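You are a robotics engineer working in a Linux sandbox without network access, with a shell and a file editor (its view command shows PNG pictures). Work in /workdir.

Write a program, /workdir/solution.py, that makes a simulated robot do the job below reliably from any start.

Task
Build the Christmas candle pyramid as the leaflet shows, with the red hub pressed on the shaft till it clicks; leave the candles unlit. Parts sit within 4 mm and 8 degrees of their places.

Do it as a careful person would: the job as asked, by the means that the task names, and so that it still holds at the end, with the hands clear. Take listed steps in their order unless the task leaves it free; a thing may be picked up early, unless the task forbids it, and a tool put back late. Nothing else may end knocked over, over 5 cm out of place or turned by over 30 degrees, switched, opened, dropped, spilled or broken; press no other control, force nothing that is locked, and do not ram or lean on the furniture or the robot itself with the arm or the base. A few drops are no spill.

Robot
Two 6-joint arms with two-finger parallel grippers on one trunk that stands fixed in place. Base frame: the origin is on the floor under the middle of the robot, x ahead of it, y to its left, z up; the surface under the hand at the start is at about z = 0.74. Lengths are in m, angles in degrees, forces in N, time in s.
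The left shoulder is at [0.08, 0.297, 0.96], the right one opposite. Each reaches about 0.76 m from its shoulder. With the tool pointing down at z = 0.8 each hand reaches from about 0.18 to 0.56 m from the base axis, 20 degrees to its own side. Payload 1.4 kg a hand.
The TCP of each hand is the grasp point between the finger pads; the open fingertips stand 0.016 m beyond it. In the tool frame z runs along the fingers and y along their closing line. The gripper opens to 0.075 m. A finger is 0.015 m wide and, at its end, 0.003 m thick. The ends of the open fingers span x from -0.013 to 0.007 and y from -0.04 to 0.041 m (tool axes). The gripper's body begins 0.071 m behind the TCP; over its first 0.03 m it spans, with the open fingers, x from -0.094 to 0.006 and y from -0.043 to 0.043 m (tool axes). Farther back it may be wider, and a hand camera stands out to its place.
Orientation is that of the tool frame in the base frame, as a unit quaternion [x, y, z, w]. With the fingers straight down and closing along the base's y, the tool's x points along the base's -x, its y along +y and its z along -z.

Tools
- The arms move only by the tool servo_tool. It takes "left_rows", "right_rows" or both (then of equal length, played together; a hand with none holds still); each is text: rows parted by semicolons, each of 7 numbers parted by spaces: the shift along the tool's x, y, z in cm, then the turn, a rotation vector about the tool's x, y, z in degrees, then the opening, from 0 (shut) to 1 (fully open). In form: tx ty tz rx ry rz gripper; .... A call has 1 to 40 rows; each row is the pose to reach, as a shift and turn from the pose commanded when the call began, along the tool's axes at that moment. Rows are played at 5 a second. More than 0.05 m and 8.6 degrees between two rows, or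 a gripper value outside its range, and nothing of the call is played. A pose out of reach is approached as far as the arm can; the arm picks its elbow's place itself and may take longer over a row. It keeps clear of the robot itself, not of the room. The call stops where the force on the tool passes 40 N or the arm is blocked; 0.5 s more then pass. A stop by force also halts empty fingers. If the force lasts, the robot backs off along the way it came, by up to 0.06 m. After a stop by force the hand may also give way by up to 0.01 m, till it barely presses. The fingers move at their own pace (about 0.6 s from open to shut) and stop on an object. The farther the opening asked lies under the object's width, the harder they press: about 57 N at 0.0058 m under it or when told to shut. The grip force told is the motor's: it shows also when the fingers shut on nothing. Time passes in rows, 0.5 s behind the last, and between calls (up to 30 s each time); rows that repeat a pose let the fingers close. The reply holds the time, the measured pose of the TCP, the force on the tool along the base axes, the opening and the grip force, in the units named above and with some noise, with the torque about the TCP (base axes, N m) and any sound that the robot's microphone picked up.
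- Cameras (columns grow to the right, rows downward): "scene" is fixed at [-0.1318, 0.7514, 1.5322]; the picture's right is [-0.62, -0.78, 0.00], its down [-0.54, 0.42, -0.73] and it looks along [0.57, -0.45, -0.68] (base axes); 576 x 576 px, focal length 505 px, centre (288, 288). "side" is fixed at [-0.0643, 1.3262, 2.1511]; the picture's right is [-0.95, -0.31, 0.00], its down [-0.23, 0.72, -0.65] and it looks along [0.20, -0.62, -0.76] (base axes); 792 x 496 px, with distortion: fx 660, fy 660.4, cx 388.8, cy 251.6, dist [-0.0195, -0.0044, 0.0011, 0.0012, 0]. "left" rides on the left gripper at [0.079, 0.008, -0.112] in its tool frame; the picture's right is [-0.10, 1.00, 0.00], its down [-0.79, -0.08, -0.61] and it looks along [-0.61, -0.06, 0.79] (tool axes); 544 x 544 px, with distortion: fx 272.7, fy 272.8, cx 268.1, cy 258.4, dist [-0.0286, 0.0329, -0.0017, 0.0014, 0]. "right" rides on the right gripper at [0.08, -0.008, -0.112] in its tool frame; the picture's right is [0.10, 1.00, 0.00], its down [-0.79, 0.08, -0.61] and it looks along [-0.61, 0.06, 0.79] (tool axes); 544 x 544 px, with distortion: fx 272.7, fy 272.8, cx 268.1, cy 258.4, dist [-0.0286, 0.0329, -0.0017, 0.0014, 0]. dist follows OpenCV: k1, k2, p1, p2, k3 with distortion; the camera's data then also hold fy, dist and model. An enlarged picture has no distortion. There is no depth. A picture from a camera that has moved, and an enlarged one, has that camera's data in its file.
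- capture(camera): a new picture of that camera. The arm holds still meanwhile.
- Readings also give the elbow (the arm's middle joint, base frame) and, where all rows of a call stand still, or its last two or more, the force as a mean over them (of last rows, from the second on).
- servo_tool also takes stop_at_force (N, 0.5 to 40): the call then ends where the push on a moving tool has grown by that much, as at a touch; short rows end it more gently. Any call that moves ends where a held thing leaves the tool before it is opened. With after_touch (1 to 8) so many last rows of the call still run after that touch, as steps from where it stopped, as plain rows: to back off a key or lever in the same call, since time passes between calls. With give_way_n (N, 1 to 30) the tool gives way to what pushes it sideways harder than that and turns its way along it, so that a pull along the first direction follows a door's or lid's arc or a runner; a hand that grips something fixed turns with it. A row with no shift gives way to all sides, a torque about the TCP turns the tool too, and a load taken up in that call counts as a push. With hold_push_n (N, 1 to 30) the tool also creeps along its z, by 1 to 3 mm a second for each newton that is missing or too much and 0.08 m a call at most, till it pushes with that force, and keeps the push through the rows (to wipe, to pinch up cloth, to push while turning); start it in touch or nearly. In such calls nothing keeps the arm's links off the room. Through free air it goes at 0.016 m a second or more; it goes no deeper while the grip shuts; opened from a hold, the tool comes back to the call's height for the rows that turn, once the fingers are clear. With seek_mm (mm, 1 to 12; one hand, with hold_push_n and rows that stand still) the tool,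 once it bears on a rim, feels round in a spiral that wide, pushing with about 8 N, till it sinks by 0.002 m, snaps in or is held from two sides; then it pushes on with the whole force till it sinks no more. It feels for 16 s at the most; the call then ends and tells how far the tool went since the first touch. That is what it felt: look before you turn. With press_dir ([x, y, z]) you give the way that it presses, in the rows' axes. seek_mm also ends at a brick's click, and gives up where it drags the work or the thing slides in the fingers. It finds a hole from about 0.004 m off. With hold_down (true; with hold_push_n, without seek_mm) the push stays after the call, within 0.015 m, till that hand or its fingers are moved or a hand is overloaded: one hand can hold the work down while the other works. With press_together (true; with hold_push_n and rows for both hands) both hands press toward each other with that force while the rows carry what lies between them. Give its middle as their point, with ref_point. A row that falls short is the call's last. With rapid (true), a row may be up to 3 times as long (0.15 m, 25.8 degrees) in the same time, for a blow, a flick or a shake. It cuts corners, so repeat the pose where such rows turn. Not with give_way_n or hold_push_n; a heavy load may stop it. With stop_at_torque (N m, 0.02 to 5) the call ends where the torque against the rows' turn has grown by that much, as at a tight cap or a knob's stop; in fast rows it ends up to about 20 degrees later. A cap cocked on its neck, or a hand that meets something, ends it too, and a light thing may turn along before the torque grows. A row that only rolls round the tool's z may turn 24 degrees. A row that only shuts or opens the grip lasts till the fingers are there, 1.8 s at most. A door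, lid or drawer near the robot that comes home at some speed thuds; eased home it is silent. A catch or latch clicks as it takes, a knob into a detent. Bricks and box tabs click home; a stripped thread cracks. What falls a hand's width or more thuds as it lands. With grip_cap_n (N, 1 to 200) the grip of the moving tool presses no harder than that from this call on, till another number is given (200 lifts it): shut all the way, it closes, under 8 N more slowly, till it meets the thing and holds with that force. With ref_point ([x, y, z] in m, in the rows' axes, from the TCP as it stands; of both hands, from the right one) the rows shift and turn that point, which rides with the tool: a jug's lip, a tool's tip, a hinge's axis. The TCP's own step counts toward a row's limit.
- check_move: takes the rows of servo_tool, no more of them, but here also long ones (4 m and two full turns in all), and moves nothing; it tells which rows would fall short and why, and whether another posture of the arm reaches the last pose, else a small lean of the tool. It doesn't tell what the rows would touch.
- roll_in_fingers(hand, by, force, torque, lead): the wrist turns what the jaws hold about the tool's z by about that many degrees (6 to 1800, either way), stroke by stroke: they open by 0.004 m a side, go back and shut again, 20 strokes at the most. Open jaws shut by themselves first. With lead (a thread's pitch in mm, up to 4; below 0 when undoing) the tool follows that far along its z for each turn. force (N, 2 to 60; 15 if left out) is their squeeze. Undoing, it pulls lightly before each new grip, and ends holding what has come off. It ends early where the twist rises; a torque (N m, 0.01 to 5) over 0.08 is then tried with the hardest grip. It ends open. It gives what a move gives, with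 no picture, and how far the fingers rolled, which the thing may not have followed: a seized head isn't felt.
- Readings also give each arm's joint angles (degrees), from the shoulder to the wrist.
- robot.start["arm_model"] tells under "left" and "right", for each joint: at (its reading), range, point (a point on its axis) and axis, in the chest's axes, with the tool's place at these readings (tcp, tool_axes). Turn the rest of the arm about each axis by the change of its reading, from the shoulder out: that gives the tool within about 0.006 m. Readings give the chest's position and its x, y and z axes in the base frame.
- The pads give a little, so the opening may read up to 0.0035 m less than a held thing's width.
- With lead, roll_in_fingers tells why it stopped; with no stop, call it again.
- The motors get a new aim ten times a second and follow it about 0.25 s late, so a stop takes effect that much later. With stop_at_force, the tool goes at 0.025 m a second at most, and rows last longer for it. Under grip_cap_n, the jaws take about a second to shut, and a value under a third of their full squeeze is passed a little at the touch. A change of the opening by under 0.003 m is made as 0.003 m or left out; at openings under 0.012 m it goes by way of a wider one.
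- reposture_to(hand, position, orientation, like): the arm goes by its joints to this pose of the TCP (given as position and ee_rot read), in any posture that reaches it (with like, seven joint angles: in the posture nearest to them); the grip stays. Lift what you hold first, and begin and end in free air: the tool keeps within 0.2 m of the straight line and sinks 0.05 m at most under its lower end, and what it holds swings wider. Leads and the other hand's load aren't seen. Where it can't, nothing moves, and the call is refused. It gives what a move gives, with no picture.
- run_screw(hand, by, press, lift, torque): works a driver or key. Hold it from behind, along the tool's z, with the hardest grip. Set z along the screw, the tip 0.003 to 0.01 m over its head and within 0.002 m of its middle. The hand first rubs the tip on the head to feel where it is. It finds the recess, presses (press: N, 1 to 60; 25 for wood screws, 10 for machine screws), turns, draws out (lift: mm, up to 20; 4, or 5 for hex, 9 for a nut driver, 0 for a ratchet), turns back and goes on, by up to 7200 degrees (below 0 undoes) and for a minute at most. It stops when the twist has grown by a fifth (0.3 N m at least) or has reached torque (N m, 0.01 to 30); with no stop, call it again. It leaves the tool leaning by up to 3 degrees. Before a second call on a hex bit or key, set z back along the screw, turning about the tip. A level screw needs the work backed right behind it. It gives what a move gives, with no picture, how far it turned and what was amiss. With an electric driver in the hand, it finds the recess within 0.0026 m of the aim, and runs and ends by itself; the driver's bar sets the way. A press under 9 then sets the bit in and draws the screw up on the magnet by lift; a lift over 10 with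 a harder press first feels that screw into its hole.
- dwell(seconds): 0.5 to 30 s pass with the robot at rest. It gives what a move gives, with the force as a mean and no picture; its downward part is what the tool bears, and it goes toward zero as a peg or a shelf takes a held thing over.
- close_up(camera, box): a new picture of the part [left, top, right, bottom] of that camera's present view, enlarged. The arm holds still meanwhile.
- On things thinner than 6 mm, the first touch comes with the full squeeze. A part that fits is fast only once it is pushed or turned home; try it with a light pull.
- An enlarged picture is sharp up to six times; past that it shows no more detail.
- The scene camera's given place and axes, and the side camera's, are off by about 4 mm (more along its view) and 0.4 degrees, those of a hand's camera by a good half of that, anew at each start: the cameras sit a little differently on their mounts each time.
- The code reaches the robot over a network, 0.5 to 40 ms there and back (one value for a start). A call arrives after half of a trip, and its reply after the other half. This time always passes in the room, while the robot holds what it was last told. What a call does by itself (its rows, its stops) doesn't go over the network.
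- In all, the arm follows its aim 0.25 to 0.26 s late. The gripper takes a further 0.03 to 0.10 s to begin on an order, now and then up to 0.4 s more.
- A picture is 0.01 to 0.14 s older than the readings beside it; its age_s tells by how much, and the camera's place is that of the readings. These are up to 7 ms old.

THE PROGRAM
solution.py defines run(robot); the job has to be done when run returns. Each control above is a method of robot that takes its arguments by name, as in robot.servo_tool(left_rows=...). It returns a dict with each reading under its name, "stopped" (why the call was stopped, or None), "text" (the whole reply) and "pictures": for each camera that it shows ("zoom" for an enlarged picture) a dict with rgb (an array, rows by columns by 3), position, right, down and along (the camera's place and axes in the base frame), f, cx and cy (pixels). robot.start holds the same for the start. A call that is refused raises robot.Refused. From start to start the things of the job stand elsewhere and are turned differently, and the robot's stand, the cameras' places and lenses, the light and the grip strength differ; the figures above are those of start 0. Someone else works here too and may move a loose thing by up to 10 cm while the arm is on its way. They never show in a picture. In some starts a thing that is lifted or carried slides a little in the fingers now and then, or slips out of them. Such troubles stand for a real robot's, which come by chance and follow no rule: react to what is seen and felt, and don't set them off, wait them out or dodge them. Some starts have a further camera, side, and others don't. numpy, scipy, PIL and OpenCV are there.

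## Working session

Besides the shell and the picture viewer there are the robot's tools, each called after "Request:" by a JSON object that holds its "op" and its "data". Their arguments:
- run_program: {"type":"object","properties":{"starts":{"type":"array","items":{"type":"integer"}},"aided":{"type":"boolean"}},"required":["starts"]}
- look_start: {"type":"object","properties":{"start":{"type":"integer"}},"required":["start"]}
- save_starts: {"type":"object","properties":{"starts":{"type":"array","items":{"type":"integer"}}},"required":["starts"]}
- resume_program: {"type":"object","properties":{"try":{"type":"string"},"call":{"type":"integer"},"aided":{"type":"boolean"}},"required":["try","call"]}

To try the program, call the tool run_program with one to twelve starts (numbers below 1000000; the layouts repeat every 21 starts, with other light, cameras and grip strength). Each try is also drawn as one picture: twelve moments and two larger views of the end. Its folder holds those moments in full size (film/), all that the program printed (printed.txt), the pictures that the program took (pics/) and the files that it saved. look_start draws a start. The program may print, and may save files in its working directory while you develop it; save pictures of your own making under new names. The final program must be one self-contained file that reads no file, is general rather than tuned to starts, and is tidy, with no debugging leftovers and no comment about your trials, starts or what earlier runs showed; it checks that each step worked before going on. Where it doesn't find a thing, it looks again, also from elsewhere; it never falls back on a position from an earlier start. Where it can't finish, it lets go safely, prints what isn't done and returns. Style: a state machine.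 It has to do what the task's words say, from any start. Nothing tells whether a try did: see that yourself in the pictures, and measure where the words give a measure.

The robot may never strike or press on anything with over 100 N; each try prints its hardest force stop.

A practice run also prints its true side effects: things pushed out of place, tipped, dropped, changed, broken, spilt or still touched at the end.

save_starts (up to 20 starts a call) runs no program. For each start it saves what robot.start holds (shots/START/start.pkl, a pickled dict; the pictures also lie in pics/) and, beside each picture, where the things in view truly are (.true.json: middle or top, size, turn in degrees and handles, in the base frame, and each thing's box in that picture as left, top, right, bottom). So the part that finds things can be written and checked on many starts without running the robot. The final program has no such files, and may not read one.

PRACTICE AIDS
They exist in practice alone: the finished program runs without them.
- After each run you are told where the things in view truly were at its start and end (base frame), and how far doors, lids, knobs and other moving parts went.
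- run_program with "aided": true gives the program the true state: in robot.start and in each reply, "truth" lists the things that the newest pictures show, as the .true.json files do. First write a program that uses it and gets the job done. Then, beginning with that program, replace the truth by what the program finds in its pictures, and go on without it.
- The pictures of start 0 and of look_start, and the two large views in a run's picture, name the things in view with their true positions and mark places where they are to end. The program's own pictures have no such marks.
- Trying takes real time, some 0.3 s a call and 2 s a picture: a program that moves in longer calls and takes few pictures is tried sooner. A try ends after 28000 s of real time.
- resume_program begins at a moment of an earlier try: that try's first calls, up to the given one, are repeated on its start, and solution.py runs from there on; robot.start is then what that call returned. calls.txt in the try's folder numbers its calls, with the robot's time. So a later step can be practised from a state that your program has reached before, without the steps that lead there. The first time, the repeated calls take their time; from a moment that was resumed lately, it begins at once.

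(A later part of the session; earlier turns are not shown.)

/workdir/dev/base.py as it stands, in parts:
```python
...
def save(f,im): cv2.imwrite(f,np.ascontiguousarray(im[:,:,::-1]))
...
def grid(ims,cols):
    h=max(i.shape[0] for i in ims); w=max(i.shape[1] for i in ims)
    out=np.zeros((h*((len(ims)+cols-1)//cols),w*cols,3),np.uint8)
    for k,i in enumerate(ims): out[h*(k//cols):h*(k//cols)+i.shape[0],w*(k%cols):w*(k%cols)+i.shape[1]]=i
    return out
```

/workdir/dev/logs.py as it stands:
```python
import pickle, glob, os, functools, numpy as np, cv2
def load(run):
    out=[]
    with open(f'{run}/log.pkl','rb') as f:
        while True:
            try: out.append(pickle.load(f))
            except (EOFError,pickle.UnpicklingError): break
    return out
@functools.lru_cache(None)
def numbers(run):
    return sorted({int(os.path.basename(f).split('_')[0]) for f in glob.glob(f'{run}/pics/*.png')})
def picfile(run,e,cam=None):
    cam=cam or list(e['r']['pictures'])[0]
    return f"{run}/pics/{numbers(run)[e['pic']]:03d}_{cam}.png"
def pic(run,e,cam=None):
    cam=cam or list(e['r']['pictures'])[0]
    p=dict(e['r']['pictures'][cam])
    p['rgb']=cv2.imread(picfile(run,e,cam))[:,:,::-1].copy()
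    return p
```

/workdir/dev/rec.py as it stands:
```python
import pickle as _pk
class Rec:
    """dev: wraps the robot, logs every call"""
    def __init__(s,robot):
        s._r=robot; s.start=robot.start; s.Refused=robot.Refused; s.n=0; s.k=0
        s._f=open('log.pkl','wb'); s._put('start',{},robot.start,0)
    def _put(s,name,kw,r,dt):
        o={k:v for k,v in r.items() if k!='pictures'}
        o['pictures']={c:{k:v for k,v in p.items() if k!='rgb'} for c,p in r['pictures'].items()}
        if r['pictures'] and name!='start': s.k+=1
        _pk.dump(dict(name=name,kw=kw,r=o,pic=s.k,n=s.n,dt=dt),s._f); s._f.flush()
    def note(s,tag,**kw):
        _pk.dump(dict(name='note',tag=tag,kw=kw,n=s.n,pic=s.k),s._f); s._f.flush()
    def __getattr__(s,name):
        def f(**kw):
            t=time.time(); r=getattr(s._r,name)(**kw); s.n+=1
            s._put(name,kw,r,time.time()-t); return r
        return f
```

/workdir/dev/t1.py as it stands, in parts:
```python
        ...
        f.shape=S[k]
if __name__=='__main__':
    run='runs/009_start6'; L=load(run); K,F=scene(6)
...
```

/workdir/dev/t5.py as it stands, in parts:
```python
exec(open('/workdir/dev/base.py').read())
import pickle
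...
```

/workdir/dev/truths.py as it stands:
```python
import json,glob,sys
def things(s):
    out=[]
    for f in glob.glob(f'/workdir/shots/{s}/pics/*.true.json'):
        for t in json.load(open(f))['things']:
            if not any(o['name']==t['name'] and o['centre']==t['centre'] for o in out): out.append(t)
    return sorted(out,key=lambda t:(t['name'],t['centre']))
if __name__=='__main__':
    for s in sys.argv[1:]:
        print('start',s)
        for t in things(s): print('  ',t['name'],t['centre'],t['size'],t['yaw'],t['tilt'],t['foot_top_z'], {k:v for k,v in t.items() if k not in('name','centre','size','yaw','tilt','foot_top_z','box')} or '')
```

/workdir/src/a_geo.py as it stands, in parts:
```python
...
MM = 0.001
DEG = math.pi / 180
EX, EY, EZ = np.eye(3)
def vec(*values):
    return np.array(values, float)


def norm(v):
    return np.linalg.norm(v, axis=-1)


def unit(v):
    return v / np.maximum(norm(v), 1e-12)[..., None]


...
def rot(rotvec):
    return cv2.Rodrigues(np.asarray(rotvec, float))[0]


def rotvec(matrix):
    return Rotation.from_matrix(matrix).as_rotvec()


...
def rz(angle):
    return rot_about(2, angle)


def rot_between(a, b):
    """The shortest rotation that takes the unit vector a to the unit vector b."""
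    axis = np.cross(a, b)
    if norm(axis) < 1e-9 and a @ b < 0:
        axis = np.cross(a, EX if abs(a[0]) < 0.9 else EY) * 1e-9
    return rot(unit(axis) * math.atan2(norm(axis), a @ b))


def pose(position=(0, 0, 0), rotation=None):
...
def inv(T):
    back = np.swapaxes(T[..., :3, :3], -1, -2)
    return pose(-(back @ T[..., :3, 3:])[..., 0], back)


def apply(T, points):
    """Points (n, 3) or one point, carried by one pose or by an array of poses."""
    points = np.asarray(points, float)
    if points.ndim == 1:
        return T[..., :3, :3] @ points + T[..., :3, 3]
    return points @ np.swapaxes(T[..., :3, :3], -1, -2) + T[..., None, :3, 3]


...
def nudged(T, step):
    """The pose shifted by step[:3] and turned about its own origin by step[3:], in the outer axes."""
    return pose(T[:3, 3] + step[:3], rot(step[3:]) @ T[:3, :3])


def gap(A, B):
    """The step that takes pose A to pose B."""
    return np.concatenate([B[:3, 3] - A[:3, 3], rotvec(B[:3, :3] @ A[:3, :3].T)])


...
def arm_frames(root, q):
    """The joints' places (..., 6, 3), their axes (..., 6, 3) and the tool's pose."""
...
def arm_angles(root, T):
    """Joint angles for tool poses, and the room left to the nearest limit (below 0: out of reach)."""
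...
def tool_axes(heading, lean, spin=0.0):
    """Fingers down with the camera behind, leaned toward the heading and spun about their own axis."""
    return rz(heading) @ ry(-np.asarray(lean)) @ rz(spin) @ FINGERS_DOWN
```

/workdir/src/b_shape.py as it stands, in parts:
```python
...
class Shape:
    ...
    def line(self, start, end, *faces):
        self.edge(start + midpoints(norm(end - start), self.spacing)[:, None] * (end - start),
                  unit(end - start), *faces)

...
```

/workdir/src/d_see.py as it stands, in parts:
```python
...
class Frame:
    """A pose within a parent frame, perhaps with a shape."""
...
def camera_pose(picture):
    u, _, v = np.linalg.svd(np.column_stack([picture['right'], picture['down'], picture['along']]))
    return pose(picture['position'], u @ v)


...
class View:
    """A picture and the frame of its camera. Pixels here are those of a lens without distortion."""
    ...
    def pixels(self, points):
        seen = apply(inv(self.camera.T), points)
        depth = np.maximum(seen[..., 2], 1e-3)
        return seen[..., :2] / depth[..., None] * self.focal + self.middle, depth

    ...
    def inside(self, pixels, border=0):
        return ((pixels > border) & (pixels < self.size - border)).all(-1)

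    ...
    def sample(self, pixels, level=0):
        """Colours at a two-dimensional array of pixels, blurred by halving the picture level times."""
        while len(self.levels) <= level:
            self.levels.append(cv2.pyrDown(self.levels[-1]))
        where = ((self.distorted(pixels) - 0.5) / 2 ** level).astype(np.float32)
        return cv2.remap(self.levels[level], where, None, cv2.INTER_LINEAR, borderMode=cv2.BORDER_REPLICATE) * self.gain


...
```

```bash
cd /workdir; export OMP_NUM_THREADS=1 OPENBLAS_NUM_THREADS=1; cat > dev/t6.py <<'EOF'
__name__='x'
exec(open('/workdir/dev/t1.py').read())
import pickle
for s in range(40):
    st=pickle.load(open(f'shots/{s}/start.pkl','rb')); p=st['pictures']['scene']
    try:
        T=things(s); cr=[t for t in T if 'cross' in t['name']][0]
        K=pose(rotation=rz((cr['yaw']+90)*DEG)); K[:3,3]=vec(*cr['centre'][:2],.749)-apply(K,(.045,-.192,0)); k=K[:2,3]
    except Exception as e: k=None
    print(s,k,'scene',np.array(p['position']),np.array(p['along']),int(p['f']),p['rgb'].shape[:2],'side' if 'side' in st['pictures'] else '', np.array(st['left_position']),np.array(st['right_position']))
EOF
python3 dev/t6.py
```

```text
0 [0.52 0.21] scene [-0.13  0.75  1.53] [ 0.57 -0.45 -0.68] 505 (576, 576) side [0.3  0.26 0.99] [ 0.27 -0.01  0.97]
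1 [0.47 0.01] scene [-0.38 -1.25  1.88] [ 0.39  0.74 -0.55] 791 (576, 576) side [0.27 0.04 0.97] [ 0.34 -0.25  0.97]
2 [0.53 0.07] scene [-0.03  0.94  1.81] [ 0.3  -0.63 -0.72] 791 (576, 576) side [0.32 0.09 0.97] [ 0.3  -0.14  0.97]
3 [0.57 0.22] scene [0.05 0.92 1.44] [ 0.48 -0.64 -0.6 ] 483 (576, 576) side [0.33 0.26 1.01] [ 0.27 -0.05  0.97]
4 [0.58 0.07] scene [0.28 0.64 1.68] [ 0.17 -0.52 -0.84] 556 (576, 576) side [0.27 0.45 1.01] [ 0.31 -0.12  0.97]
5 [0.53 0.05] scene [0.16 0.66 1.66] [ 0.39 -0.47 -0.79] 623 (576, 576) side [0.27 0.07 0.97] [ 0.31 -0.13  0.97]
6 [0.57 0.16] scene [ 0.22 -0.42  1.65] [ 0.26  0.6  -0.76] 566 (576, 576) side [0.35 0.22 0.99] [ 0.27 -0.06  0.97]
7 [0.52 0.16] scene [0.1  0.75 1.62] [ 0.42 -0.48 -0.77] 551 (576, 576) side [0.32 0.23 1.02] [ 0.27 -0.04  0.97]
8 [0.58 0.02] scene [0.03 0.   1.5 ] [ 0.63  0.03 -0.77] 266 (576, 576) side [0.31 0.12 0.97] [ 0.24 -0.48  1.03]
9 [0.52 0.06] scene [0.02 0.01 1.48] [ 0.43  0.07 -0.9 ] 284 (576, 576) side [0.28 0.44 0.97] [ 0.33 -0.21  0.99]
10 [0.52 0.06] scene [-0.09  0.73  1.45] [ 0.54 -0.59 -0.6 ] 482 (576, 576) side [0.31 0.11 0.97] [ 0.3  -0.15  1.02]
11 [0.52 0.16] scene [0.02 0.01 1.49] [ 0.53  0.11 -0.84] 296 (576, 576) side [0.28 0.18 1.02] [ 0.27 -0.06  0.97]
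12 [0.52 0.16] scene [-0.16  0.76  1.46] [ 0.6  -0.55 -0.57] 467 (576, 576) side [0.29 0.17 1.  ] [ 0.26 -0.07  0.97]
13 [0.57 0.11] scene [-0.06  0.81  1.38] [ 0.56 -0.63 -0.54] 471 (576, 576) side [0.29 0.16 1.01] [ 0.26 -0.1   1.02]
14 [0.57 0.16] scene [-0.19  1.01  1.72] [ 0.49 -0.57 -0.66] 651 (576, 576) side [0.36 0.22 0.97] [ 0.27 -0.04  0.97]
15 [0.52 0.11] scene [0.03 0.81 1.46] [ 0.51 -0.57 -0.64] 600 (576, 576) side [0.3  0.15 1.  ] [ 0.32 -0.08  0.97]
16 [0.57 0.01] scene [ 0.03 -0.46  1.7 ] [ 0.39  0.43 -0.81] 470 (576, 576) side [0.28 0.43 0.97] [ 0.24 -0.49  0.99]
17 [0.47 0.06] scene [-0.04  0.03  1.82] [ 0.48  0.05 -0.88] 665 (576, 576) side [0.26 0.45 0.99] [ 0.3  -0.15  0.99]
18 [0.57 0.06] scene [ 0.03 -0.47  1.78] [ 0.42  0.5  -0.76] 675 (576, 576) side [0.3  0.14 0.97] [ 0.25 -0.47  1.02]
19 [0.57 0.06] scene [-0.13  1.01  1.6 ] [ 0.49 -0.66 -0.56] 791 (576, 576) side [0.3  0.15 0.97] [ 0.26 -0.47  0.97]
20 [0.57 0.16] scene [0.18 0.7  1.68] [ 0.4  -0.42 -0.82] 584 (576, 576) side [0.23 0.49 1.01] [ 0.27 -0.05  0.97]
21 [0.52 0.21] scene [-0.03  0.96  1.38] [ 0.48 -0.67 -0.57] 461 (576, 576) side [0.3  0.26 0.97] [ 0.27 -0.05  0.97]
22 [0.47 0.01] scene [0.39 0.06 1.9 ] [-0.12 -0.11 -0.99] 476 (576, 576) side [0.29 0.41 0.97] [ 0.34 -0.2   0.97]
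23 [0.53 0.07] scene [-0.05  0.74  1.45] [ 0.52 -0.62 -0.6 ] 470 (576, 576) side [0.32 0.1  0.97] [ 0.25 -0.47  0.97]
24 [0.57 0.22] scene [-0.39  1.01  1.55] [ 0.65 -0.58 -0.5 ] 630 (576, 576) side [0.32 0.23 0.97] [ 0.27 -0.07  1.01]
25 [0.58 0.07] scene [-0.8  -1.19  2.23] [ 0.59  0.56 -0.58] 791 (576, 576) side [0.31 0.12 0.99] [ 0.34 -0.2   0.97]
26 [0.53 0.05] scene [0.11 0.7  1.6 ] [ 0.35 -0.57 -0.74] 459 (576, 576) side [0.31 0.11 0.97] [ 0.35 -0.19  0.97]
27 [0.57 0.16] scene [0.17 0.74 1.64] [ 0.4  -0.45 -0.8 ] 544 (576, 576) side [0.24 0.48 0.97] [ 0.27 -0.05  1.  ]
28 [0.52 0.16] scene [0.09 0.78 1.59] [ 0.42 -0.52 -0.74] 540 (576, 576) side [0.34 0.2  0.97] [ 0.27 -0.06  0.97]
29 [0.58 0.02] scene [ 0.15 -0.56  1.72] [ 0.26  0.51 -0.82] 480 (576, 576) side [0.27 0.05 0.97] [ 0.24 -0.48  1.01]
30 [0.52 0.06] scene [-0.38 -0.69  1.62] [ 0.63  0.57 -0.52] 791 (576, 576) side [0.28 0.44 0.97] [ 0.3  -0.14  0.97]
31 [0.52 0.06] scene [-0.01 -0.45  1.76] [ 0.38  0.46 -0.8 ] 534 (576, 576) side [0.3  0.15 1.02] [ 0.26 -0.46  1.02]
32 [0.52 0.16] scene [-0.03  0.86  1.41] [ 0.53 -0.64 -0.56] 480 (576, 576) side [0.33 0.21 0.97] [ 0.27 -0.03  1.  ]
33 [0.52 0.16] scene [0.02 0.02 1.49] [ 0.51  0.12 -0.85] 289 (576, 576) side [0.3  0.15 1.01] [ 0.27 -0.06  0.97]
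34 [0.57 0.11] scene [0.03 0.85 1.42] [ 0.47 -0.66 -0.59] 460 (576, 576) side [0.35 0.2  0.97] [ 0.32 -0.1   0.97]
35 [0.57 0.16] scene [-0.23  1.04  1.65] [ 0.53 -0.6  -0.6 ] 654 (576, 576) side [0.31 0.24 0.97] [ 0.32 -0.1   0.97]
36 [0.52 0.11] scene [0.02 0.01 1.48] [ 0.44  0.11 -0.89] 220 (576, 576) side [0.24 0.48 1.03] [ 0.27 -0.06  0.97]
37 [0.57 0.01] scene [0.42 0.04 2.27] [ 0.02 -0.01 -1.  ] 791 (576, 576) side [0.32 0.1  0.97] [ 0.24 -0.49  1.03]
38 [0.47 0.06] scene [0.03 0.73 1.56] [ 0.38 -0.58 -0.72] 461 (576, 576) side [0.3  0.14 0.97] [ 0.31 -0.13  1.01]
39 [0.57 0.06] scene [ 0.14 -0.59  1.73] [ 0.24  0.55 -0.8 ] 488 (576, 576) side [0.26 0.46 0.97] [ 0.26 -0.47  0.97]
```

```bash
cd /workdir; cat > dev/simple.py <<'EOF'
def read_pose(r,h):
    return pose(r[h+'_position'],Rotation.from_quat(r[h+'_ee_rot']).as_matrix())
def proj0(p,X):
    X=np.asarray(X)-p['position']; z=X@p['along']
    return p['f']*(X@p['right'])/z+p['cx'], p['f']*(X@p['down'])/z+p['cy'], z
def zoom(robot,cam,p,X,r,least=46):
    u,v,z=proj0(p,X); H,W=p['rgb'].shape[:2]; h=min(max(least,int(r*p['f']/z)),H//2-1)
    u=min(max(u,h),W-h); v=min(max(v,h),H-h)
    return robot.close_up(camera=cam, box=[int(u-h),int(v-h),int(u-h)+2*h,int(v-h)+2*h])
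class SArm:
    def __init__(s,robot,h):
        s.robot=robot; s.h=h; s.r=robot.start; s.cmd=read_pose(s.r,h); s.open=1.0
        s.root=vec(0.06,0.3 if h=='left' else -0.3,0.96)
    def play(s,Ts,**kw):
        for k in range(0,len(Ts),40):
            rows=[]
            for T in Ts[k:k+40]:
                D=inv(s.cmd)@T
                rows.append(' '.join('%.4f'%v for v in [*(D[:3,3]*100),*(rotvec(D[:3,:3])/DEG),s.open]))
            s.r=s.robot.servo_tool(**{s.h+'_rows':';'.join(rows)},**kw)
            s.cmd=T; s.robot.note('cmd',h=s.h,T=T)
            if s.r['stopped']: print('stopped',s.r['stopped']); s.cmd=read_pose(s.r,s.h); break
        return s.r
    def go(s,T,speed=0.025,hold=0,**kw):
        q,room=arm_angles(s.root,T)
        if room<0: print('unreachable',T[:3,3],room); return None
        d=gap(s.cmd,T); n=max(1,int(math.ceil(max(norm(d[:3])/speed,norm(d[3:])/(5*DEG)))))
        return s.play([nudged(s.cmd,d*i/n) for i in list(range(1,n+1))+[n]*hold],**kw)
    def jgo(s,T):
        a=arm_angles(s.root,s.cmd)[0]; b,room=arm_angles(s.root,T)
        if room<0: print('unreachable',T[:3,3],room); return None
        for n in range(1,200):
            Ts=[s.cmd]+list(arm_frames(s.root,a+(b-a)*np.arange(1,n+1)[:,None]/n)[2])
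            G=np.array([gap(x,y) for x,y in zip(Ts,Ts[1:])])
            if norm(G[:,:3]).max()<.035 and norm(G[:,3:]).max()<7*DEG: break
        return s.play(Ts[1:])
EOF
cat > dev/expC.py <<'EOF'
def run(robot):
    robot=Rec(robot)
    L=SArm(robot,'left'); R=SArm(robot,'right')
    R.go(pose((0.26,-0.42,1.0),tool_axes(0,0)))
    L.go(pose((0.33,0.22,1.02),tool_axes(0,0)))
    sc=robot.start['pictures']['scene']
    P=vec(0.40,0.17,1.0); d=unit(np.array(sc['position'])-P)
    for name,ax in (('y',EY),('-y',-EY),('x',EX),('-x',-EX),('z',EZ)):
        R0=rot_between(ax,d); best=None
        for a in np.arange(0,360,5)*DEG:
            T=pose(P,rot(d*a)@R0); q,room=arm_angles(L.root,T)
            if room>0.05 and T[2,2]<0.8:
                c=norm(q[3:]-vec(-.3,0,0))
                low=min(apply(T,(0.08,0,-.112))[2],apply(T,(-.05,0,-.2))[2])
                if low>0.93 and (best is None or c<best[0]): best=(c,T,q)
        if best is None: print('none',name); continue
        L.jgo(best[1]); print(name,best[2]/DEG)
        for op in (1,0.2):
            L.open=op; L.go(L.cmd,hold=3); robot.note('view',name=name,op=op)
            zoom(robot,'scene',sc,apply(L.cmd,(-.015,0,-.085)),0.14)
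            zoom(robot,'scene',sc,apply(L.cmd,(-.015,0,-.035)),0.07)
            robot.capture(camera='left')
        L.open=1
        L.jgo(pose((0.33,0.22,1.02),tool_axes(0,0)))
EOF
cat src/a_geo.py dev/rec.py dev/simple.py dev/expC.py > solution.py
```

```text
(no output)
```

Request:
{"op": "run_program", "data": {"starts": [6,20]}}

```text
start 6: the program ran to its end; ended at 33 s after 32 calls; force stops 0; side effects: none; picture: runs/010_start6/film.png
truly, at the start (base frame, m): eight-sided pyramid base middle [0.57, 0.16, 0.758], turned -90.0 degrees; white turntable middle [0.615, -0.159, 0.84], turned -90.0 degrees; wooden snowman middle [0.338, 0.232, 0.769], turned -125.0 degrees; wooden fir tree middle [0.369, 0.319, 0.782], turned -43.0 degrees; wooden fir tree middle [0.386, -0.074, 0.782], turned 1.0 degrees; turned pillar middle [0.482, 0.022, 0.819], turned -90.0 degrees; turned pillar middle [0.482, -0.024, 0.819], turned -90.0 degrees; turned pillar middle [0.482, -0.07, 0.819], turned -90.0 degrees; turned pillar middle [0.482, -0.116, 0.819], turned -90.0 degrees; top cross middle [0.615, -0.032, 0.761], turned -90.0 degrees; fan paddle middle [0.482, 0.48, 0.771], turned -90.0 degrees; fan paddle middle [0.322, 0.446, 0.745], turned -35.0 degrees; fan paddle middle [0.482, 0.33, 0.771], turned -90.0 degrees; fan paddle middle [0.635, 0.496, 0.762], turned 65.0 degrees; fan paddle middle [0.618, 0.405, 0.771], turned -90.0 degrees; fan paddle middle [0.461, 0.397, 0.77], turned -93.0 degrees
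truly, at the end (base frame, m): eight-sided pyramid base middle [0.57, 0.16, 0.758], turned -90.0 degrees; white turntable middle [0.615, -0.159, 0.84], turned -90.0 degrees; wooden snowman middle [0.338, 0.232, 0.769], turned -125.0 degrees; wooden fir tree middle [0.369, 0.319, 0.782], turned -43.0 degrees; wooden fir tree middle [0.386, -0.074, 0.782], turned 1.0 degrees; turned pillar middle [0.482, 0.022, 0.819], turned -90.0 degrees; turned pillar middle [0.482, -0.024, 0.819], turned -90.0 degrees; turned pillar middle [0.482, -0.07, 0.819], turned -90.0 degrees; turned pillar middle [0.482, -0.116, 0.819], turned -90.0 degrees; top cross middle [0.615, -0.032, 0.761], turned -90.0 degrees; fan paddle middle [0.482, 0.48, 0.771], turned -90.0 degrees; fan paddle middle [0.322, 0.446, 0.745], turned -35.0 degrees; fan paddle middle [0.482, 0.33, 0.771], turned -90.0 degrees; fan paddle middle [0.635, 0.496, 0.762], turned 65.0 degrees; fan paddle middle [0.618, 0.405, 0.771], turned -90.0 degrees; fan paddle middle [0.461, 0.397, 0.77], turned -93.0 degrees
stopped stopped in row 15 (right hand): the arm was blocked (forearm on something outside); the commanded pose is now the measured one
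none y
-y [ -1.93731251  24.40436694  -8.80151142 -17.54400358 -47.68594411
  -8.81962945]
x [  2.82885666  26.51276714  -3.16680712 -10.29123258 -45.24967631
  67.01919506]
-x [ -8.7114378  -13.57766924  37.70281047 -70.32447789 -40.04438359
 -62.91405625]
none z

start 20: the program ran to its end; ended at 39 s after 32 calls; force stops 0; side effects: none; picture: runs/010_start20/film.png
truly, at the start (base frame, m): eight-sided pyramid base middle [0.573, 0.155, 0.758], turned -91.0 degrees; white turntable middle [0.612, -0.164, 0.84], turned -91.0 degrees; wooden snowman middle [0.462, 0.282, 0.761], turned -77.0 degrees; wooden fir tree middle [0.377, 0.285, 0.782], turned -80.0 degrees; wooden fir tree middle [0.372, 0.069, 0.782], turned -95.0 degrees; turned pillar middle [0.482, 0.019, 0.819], turned -91.0 degrees; turned pillar middle [0.482, -0.027, 0.819], turned -91.0 degrees; turned pillar middle [0.481, -0.073, 0.819], turned -91.0 degrees; turned pillar middle [0.48, -0.119, 0.819], turned -91.0 degrees; top cross middle [0.614, -0.037, 0.761], turned -91.0 degrees; fan paddle middle [0.491, 0.477, 0.771], turned -91.0 degrees; fan paddle middle [0.489, 0.402, 0.771], turned -91.0 degrees; fan paddle middle [0.488, 0.327, 0.771], turned -91.0 degrees; fan paddle middle [0.627, 0.474, 0.771], turned -91.0 degrees; fan paddle middle [0.37, 0.449, 0.753], turned 151.0 degrees; fan paddle middle [0.624, 0.324, 0.771], turned -91.0 degrees
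truly, at the end (base frame, m): eight-sided pyramid base middle [0.573, 0.155, 0.758], turned -91.0 degrees; white turntable middle [0.612, -0.164, 0.84], turned -91.0 degrees; wooden snowman middle [0.462, 0.282, 0.761], turned -77.0 degrees; wooden fir tree middle [0.377, 0.285, 0.782], turned -80.0 degrees; wooden fir tree middle [0.372, 0.069, 0.782], turned -95.0 degrees; turned pillar middle [0.482, 0.019, 0.819], turned -91.0 degrees; turned pillar middle [0.482, -0.027, 0.819], turned -91.0 degrees; turned pillar middle [0.481, -0.073, 0.819], turned -91.0 degrees; turned pillar middle [0.48, -0.119, 0.819], turned -91.0 degrees; top cross middle [0.614, -0.037, 0.761], turned -91.0 degrees; fan paddle middle [0.491, 0.477, 0.771], turned -91.0 degrees; fan paddle middle [0.489, 0.402, 0.771], turned -91.0 degrees; fan paddle middle [0.488, 0.327, 0.771], turned -91.0 degrees; fan paddle middle [0.627, 0.474, 0.771], turned -91.0 degrees; fan paddle middle [0.37, 0.449, 0.753], turned 151.0 degrees; fan paddle middle [0.624, 0.324, 0.771], turned -91.0 degrees
stopped stopped in row 15 (right hand): the arm was blocked (forearm on something outside); the commanded pose is now the measured one
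y [-45.05482943  23.64798467   1.60119907 -22.72294804  71.42991942
  39.06771941]
none -y
x [-46.59273113  35.92764522  -6.02345914  -5.39628064  62.49428505
 -30.03169294]
-x [-45.30875672  -6.03416215  46.74813222 -90.45196997  75.55644771
  78.71913172]
none z
```

```bash
cd /workdir; export OMP_NUM_THREADS=1; cat > dev/t7.py <<'EOF'
exec(open('/workdir/dev/base.py').read())
def toolview(p,T,name,span=((-.16,.16),(-.27,.05)),sc=2.2):
    v=View(p,Frame(camera_pose(p)))
    ax={'y':EX,'-y':EX,'x':EY,'-x':EY}[name]
    (a0,a1),(z0,z1)=span
    a=np.arange(a0,a1,MM/sc); z=np.arange(z0,z1,MM/sc)
    P=a[None,:,None]*ax+z[:,None,None]*EZ
    px=v.pixels(apply(T,P.reshape(-1,3)))[0].reshape(len(z),len(a),2)
    im=v.sample(px)*v.inside(px)[...,None]; im=(255*(im/255)**.6).astype(np.uint8).copy()
    for t in np.arange(-.3,.3,.02):
        c=(255,255,0) if abs(t)<1e-6 else (0,200,255)
        x=int((t-a0)*1000*sc); y=int((t-z0)*1000*sc)
        ov=im.copy(); cv2.line(ov,(x,0),(x,9999),c,1); cv2.line(ov,(0,y),(9999,y),c,1); im=cv2.addWeighted(im,.7,ov,.3,0)
        cv2.putText(im,'%d'%round(t*1000),(x+1,10),0,.33,(255,255,0)); cv2.putText(im,'%d'%round(t*1000),(0,y-1),0,.33,(255,255,0))
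    return im
if __name__=='__main__':
  for run in ('runs/010_start6','runs/010_start20'):
    L=load(run); ims=[]
    for i,e in enumerate(L):
        if e['name']=='servo_tool': r=e['r']
        if e['name']=='note' and e['tag']=='view' and e['kw']['op']==1:
            ims.append(toolview(pic(run,L[i+1]),read_pose(r,'left'),e['kw']['name'],((-.14,.14),(-.24,.04)),2.2))
    save('tmp/%s.png'%run[-1],grid(ims,3))
EOF
python3 dev/t7.py
```

```text
(no output)
```

View /workdir/tmp/6.png

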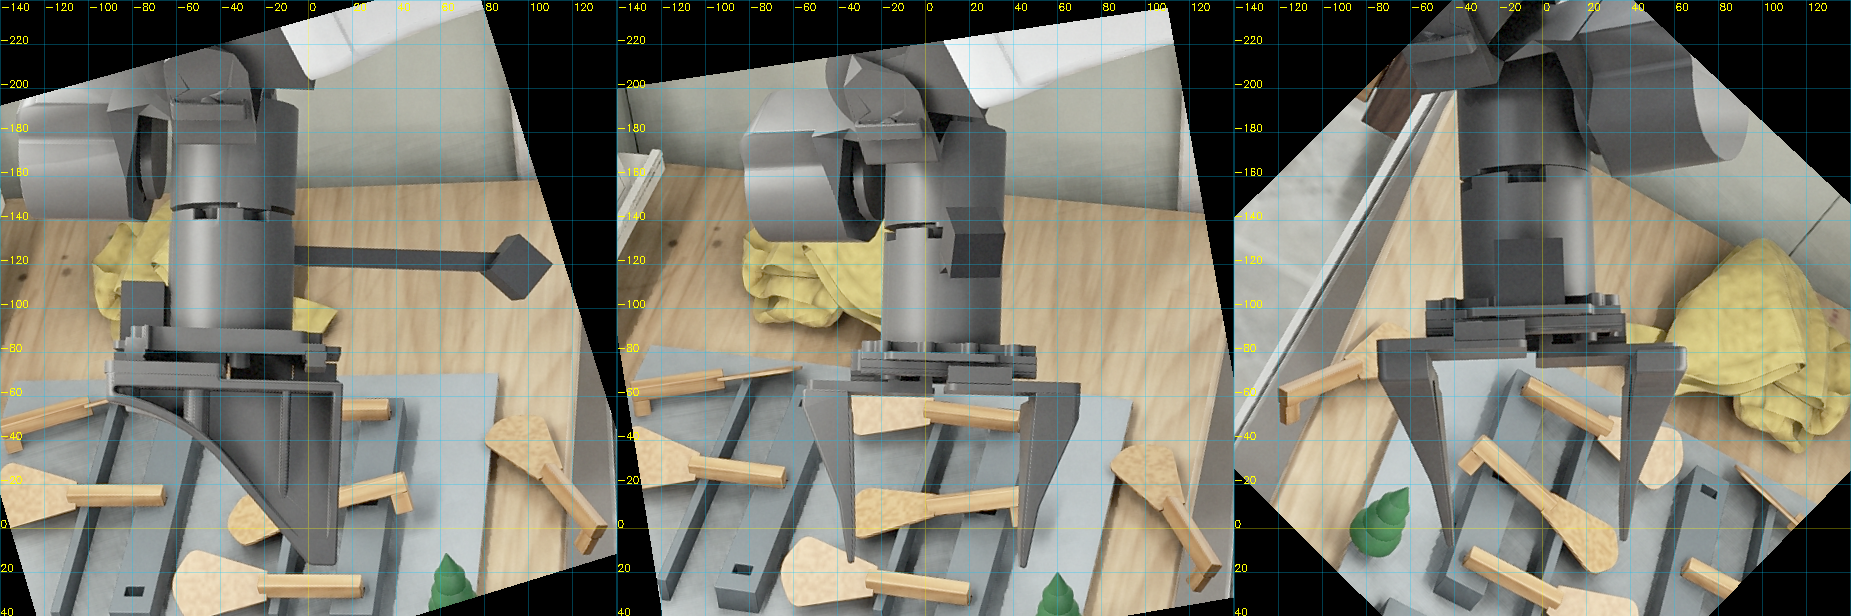

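View /workdir/tmp/0.png

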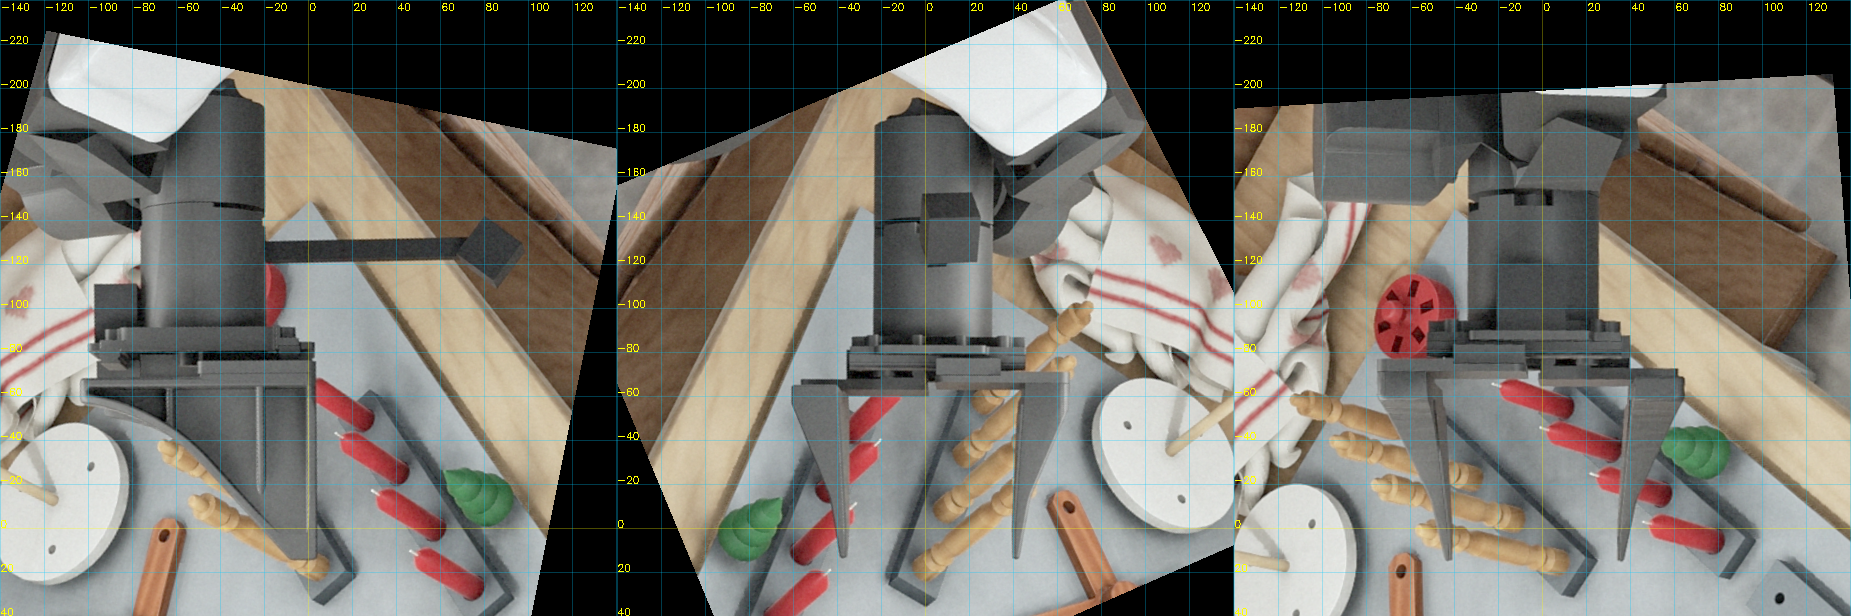

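```bash
cd /workdir; ls runs/010_start6/pics | grep -v json | tr '\n' ' '; python3 - <<'EOF'
import cv2,glob,numpy as np
fs=sorted(glob.glob('/workdir/runs/010_start6/pics/*_left.png'))
ims=[cv2.imread(f) for f in (fs[1],fs[2])]
im=np.hstack([cv2.resize((255*(i/255)**.6).astype(np.uint8),None,fx=1.7,fy=1.7,interpolation=cv2.INTER_CUBIC) for i in ims])
cv2.imwrite('/workdir/tmp/a.png',im)
EOF
```

```text
000_left.png 000_right.png 000_scene.png 000_side.png 006_zoom.png 007_zoom.png 008_left.png 010_zoom.png 011_zoom.png 012_left.png 017_zoom.png 018_zoom.png 019_left.png 022_zoom.png 023_zoom.png 024_left.png 029_zoom.png 030_zoom.png 031_left.png 033_zoom.png 034_zoom.png 035_left.png 
```

View /workdir/tmp/a.png

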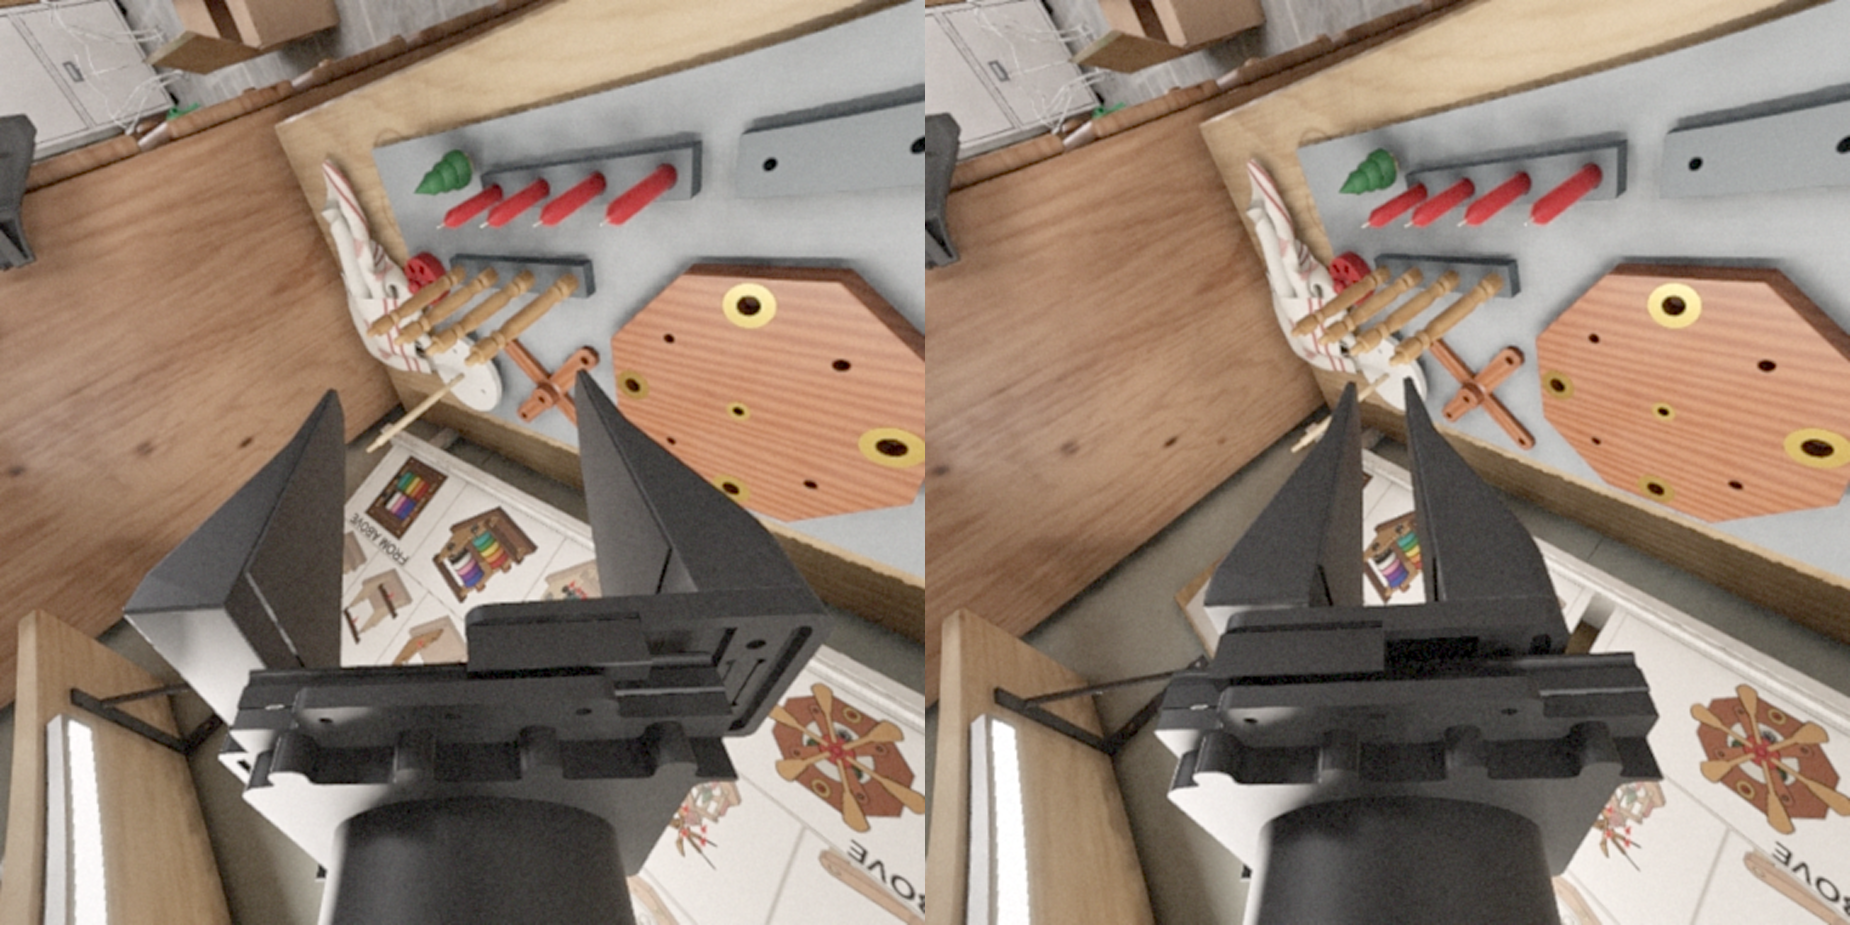

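```bash
cd /workdir; export OMP_NUM_THREADS=1; cat > dev/t8.py <<'EOF'
__name__='x'
exec(open('/workdir/dev/t1.py').read())
import pickle
def kit(s):
    T=things(s); cr=[t for t in T if 'cross' in t['name']][0]
    K=pose(rotation=rz((cr['yaw']+90)*DEG)); K[:3,3]=vec(*cr['centre'][:2],.749)-apply(K,(.045,-.192,0)); return K
def sview(s,cam='scene'):
    p=pickle.load(open(f'shots/{s}/start.pkl','rb'))['pictures'][cam]
    return View(p,Frame(inv(kit(s))@camera_pose(p)))
def plane(v,O,A,B,ra,rb,sc=.45,step=.1):
    a=np.arange(*ra,MM/sc); b=np.arange(*rb,MM/sc)
    P=O+a[None,:,None]*A+b[:,None,None]*B
    px,d=v.pixels(P.reshape(-1,3)); px=px.reshape(len(b),len(a),2)
    im=v.sample(px)*v.inside(px)[...,None]; im=(255*(im/255)**.7).astype(np.uint8).copy()
    ov=im.copy()
    for t in np.arange(-2,2,step):
        x=int((t-ra[0])*1000*sc); y=int((t-rb[0])*1000*sc)
        cv2.line(ov,(x,0),(x,9999),(0,200,255),1); cv2.line(ov,(0,y),(9999,y),(0,200,255),1)
        for I in (im,ov):
            cv2.putText(I,'%d'%round(t*100*A.sum()),(x+1,10),0,.36,(255,255,0)); cv2.putText(I,'%d'%round(t*100*B.sum()),(0,y-1),0,.36,(255,255,0))
    return cv2.addWeighted(im,.7,ov,.3,0)
EOF
cat > tmp/x.py <<'EOF'
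exec(open('/workdir/dev/t8.py').read())
save('tmp/a.png',grid([plane(sview(s),vec(0,0,-.009),-EY,-EX,(-.9,.9),(-.45,.65),.5) for s in (37,22,6,19,30,13)],2))
EOF
python3 tmp/x.py
```

```text
(no output)
```

View /workdir/tmp/a.png

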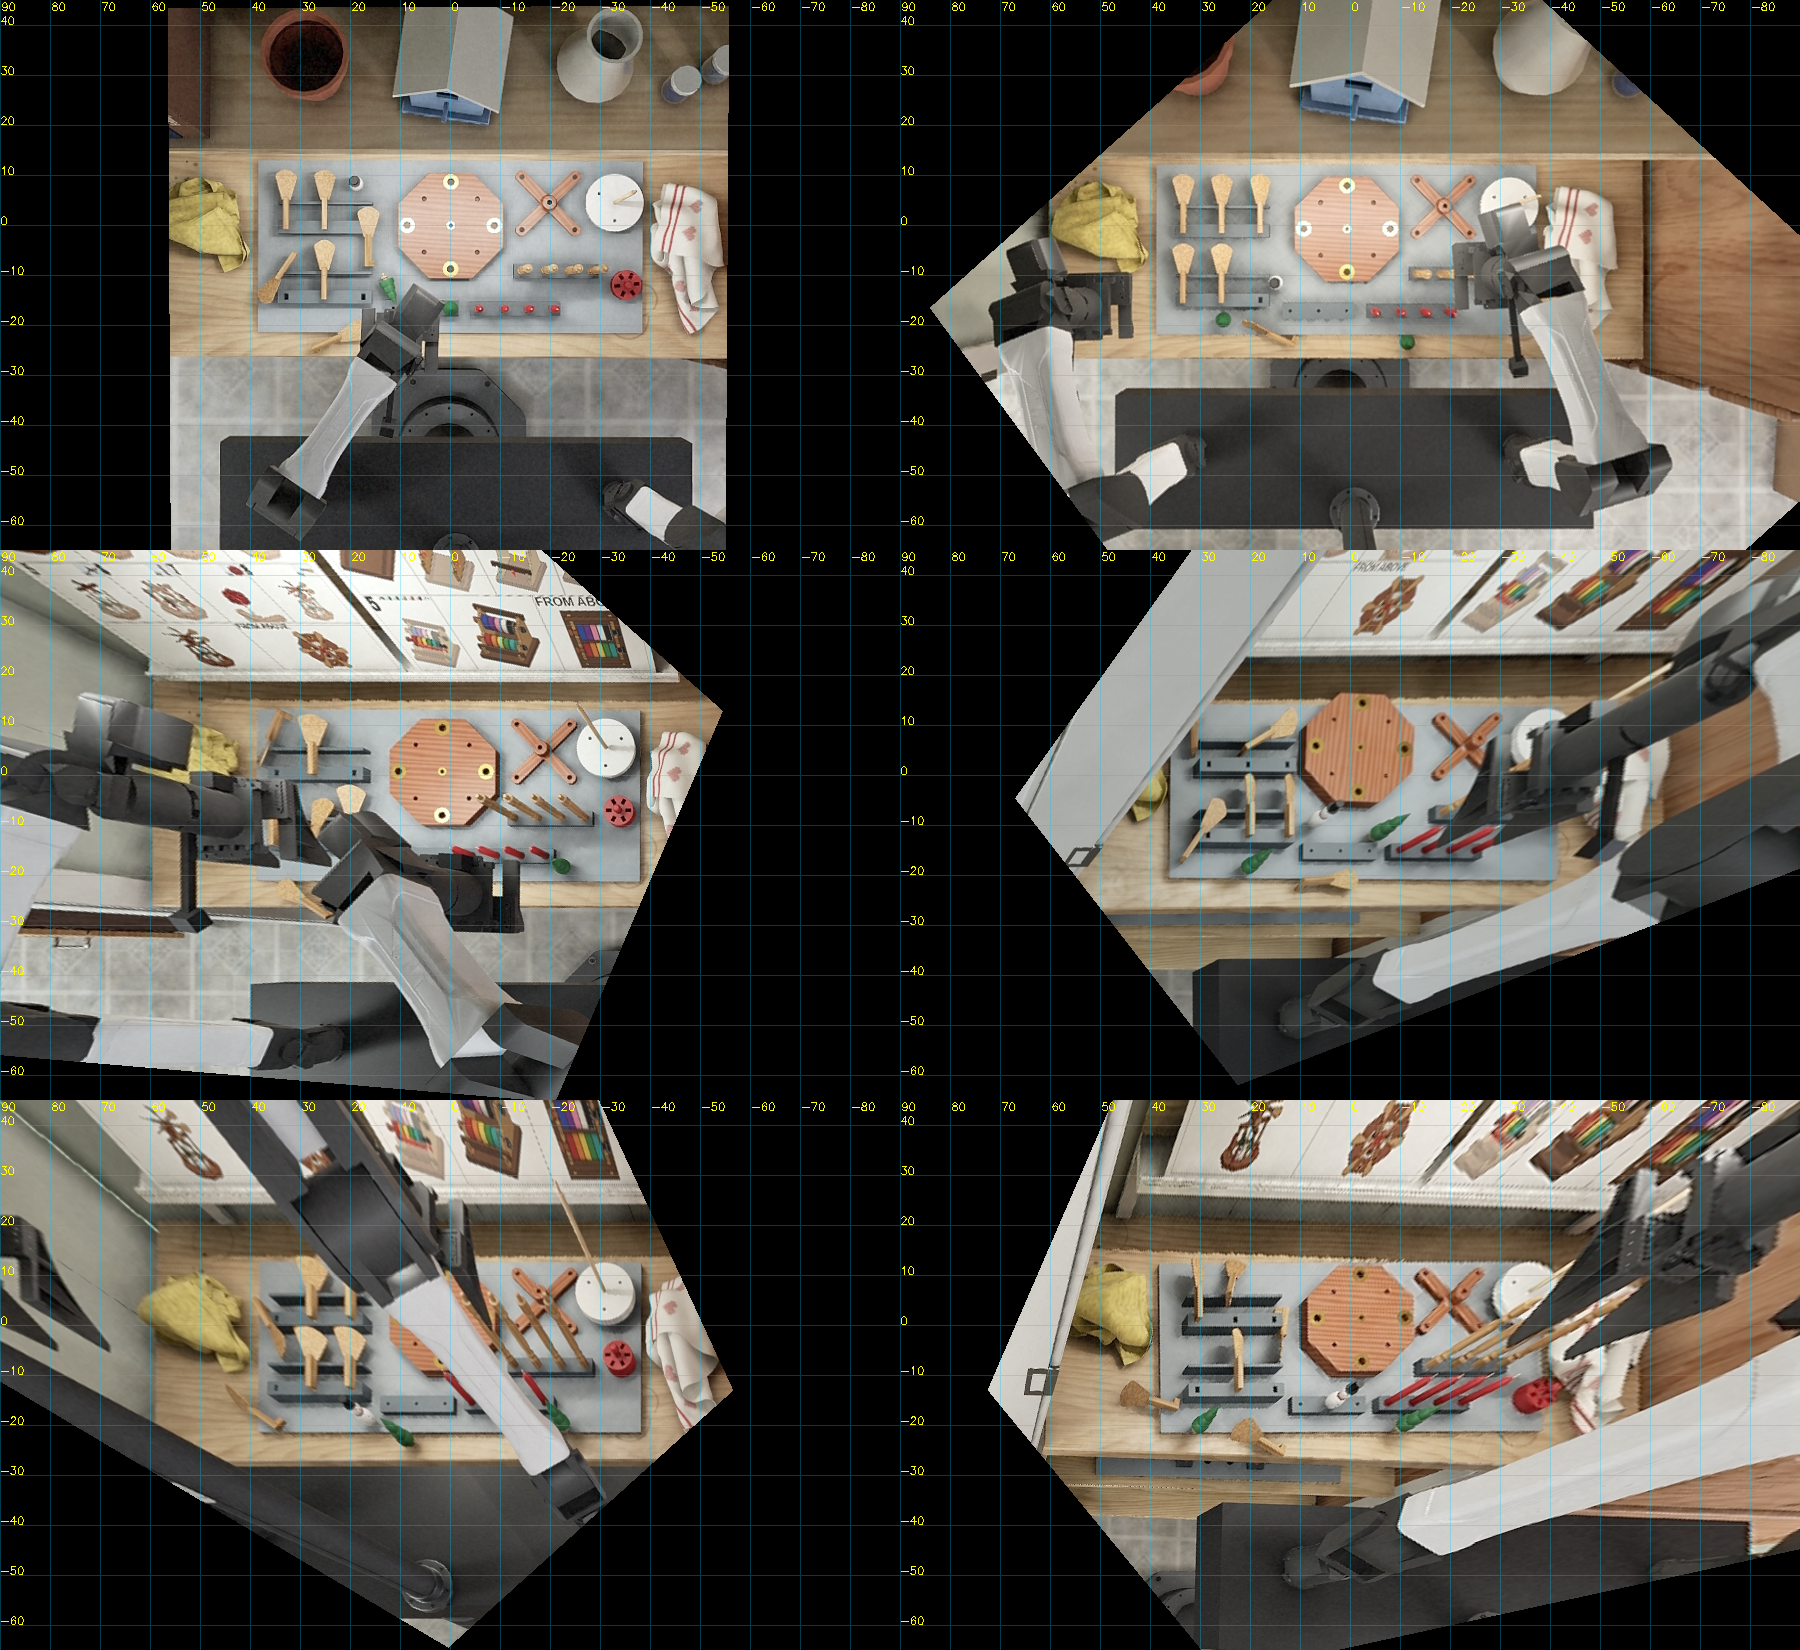

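```bash
cd /workdir; export OMP_NUM_THREADS=1; cat > tmp/x.py <<'EOF'
exec(open('/workdir/dev/t8.py').read())
S=(0,8,17,37,6,24)
for s in S: print(s,sview(s).camera.T[:3,3])
save('tmp/a.png',grid([plane(sview(s),vec(.05,0,0),-EY,-EZ,(-.8,.8),(-.85,.1),.55) for s in S],2))
EOF
python3 tmp/x.py
```

```text
0 [-0.65  0.54  0.78]
8 [-0.55 -0.01  0.75]
17 [-0.51 -0.03  1.07]
37 [-0.15  0.03  1.52]
6 [-0.35 -0.58  0.9 ]
24 [-0.96  0.79  0.8 ]
```

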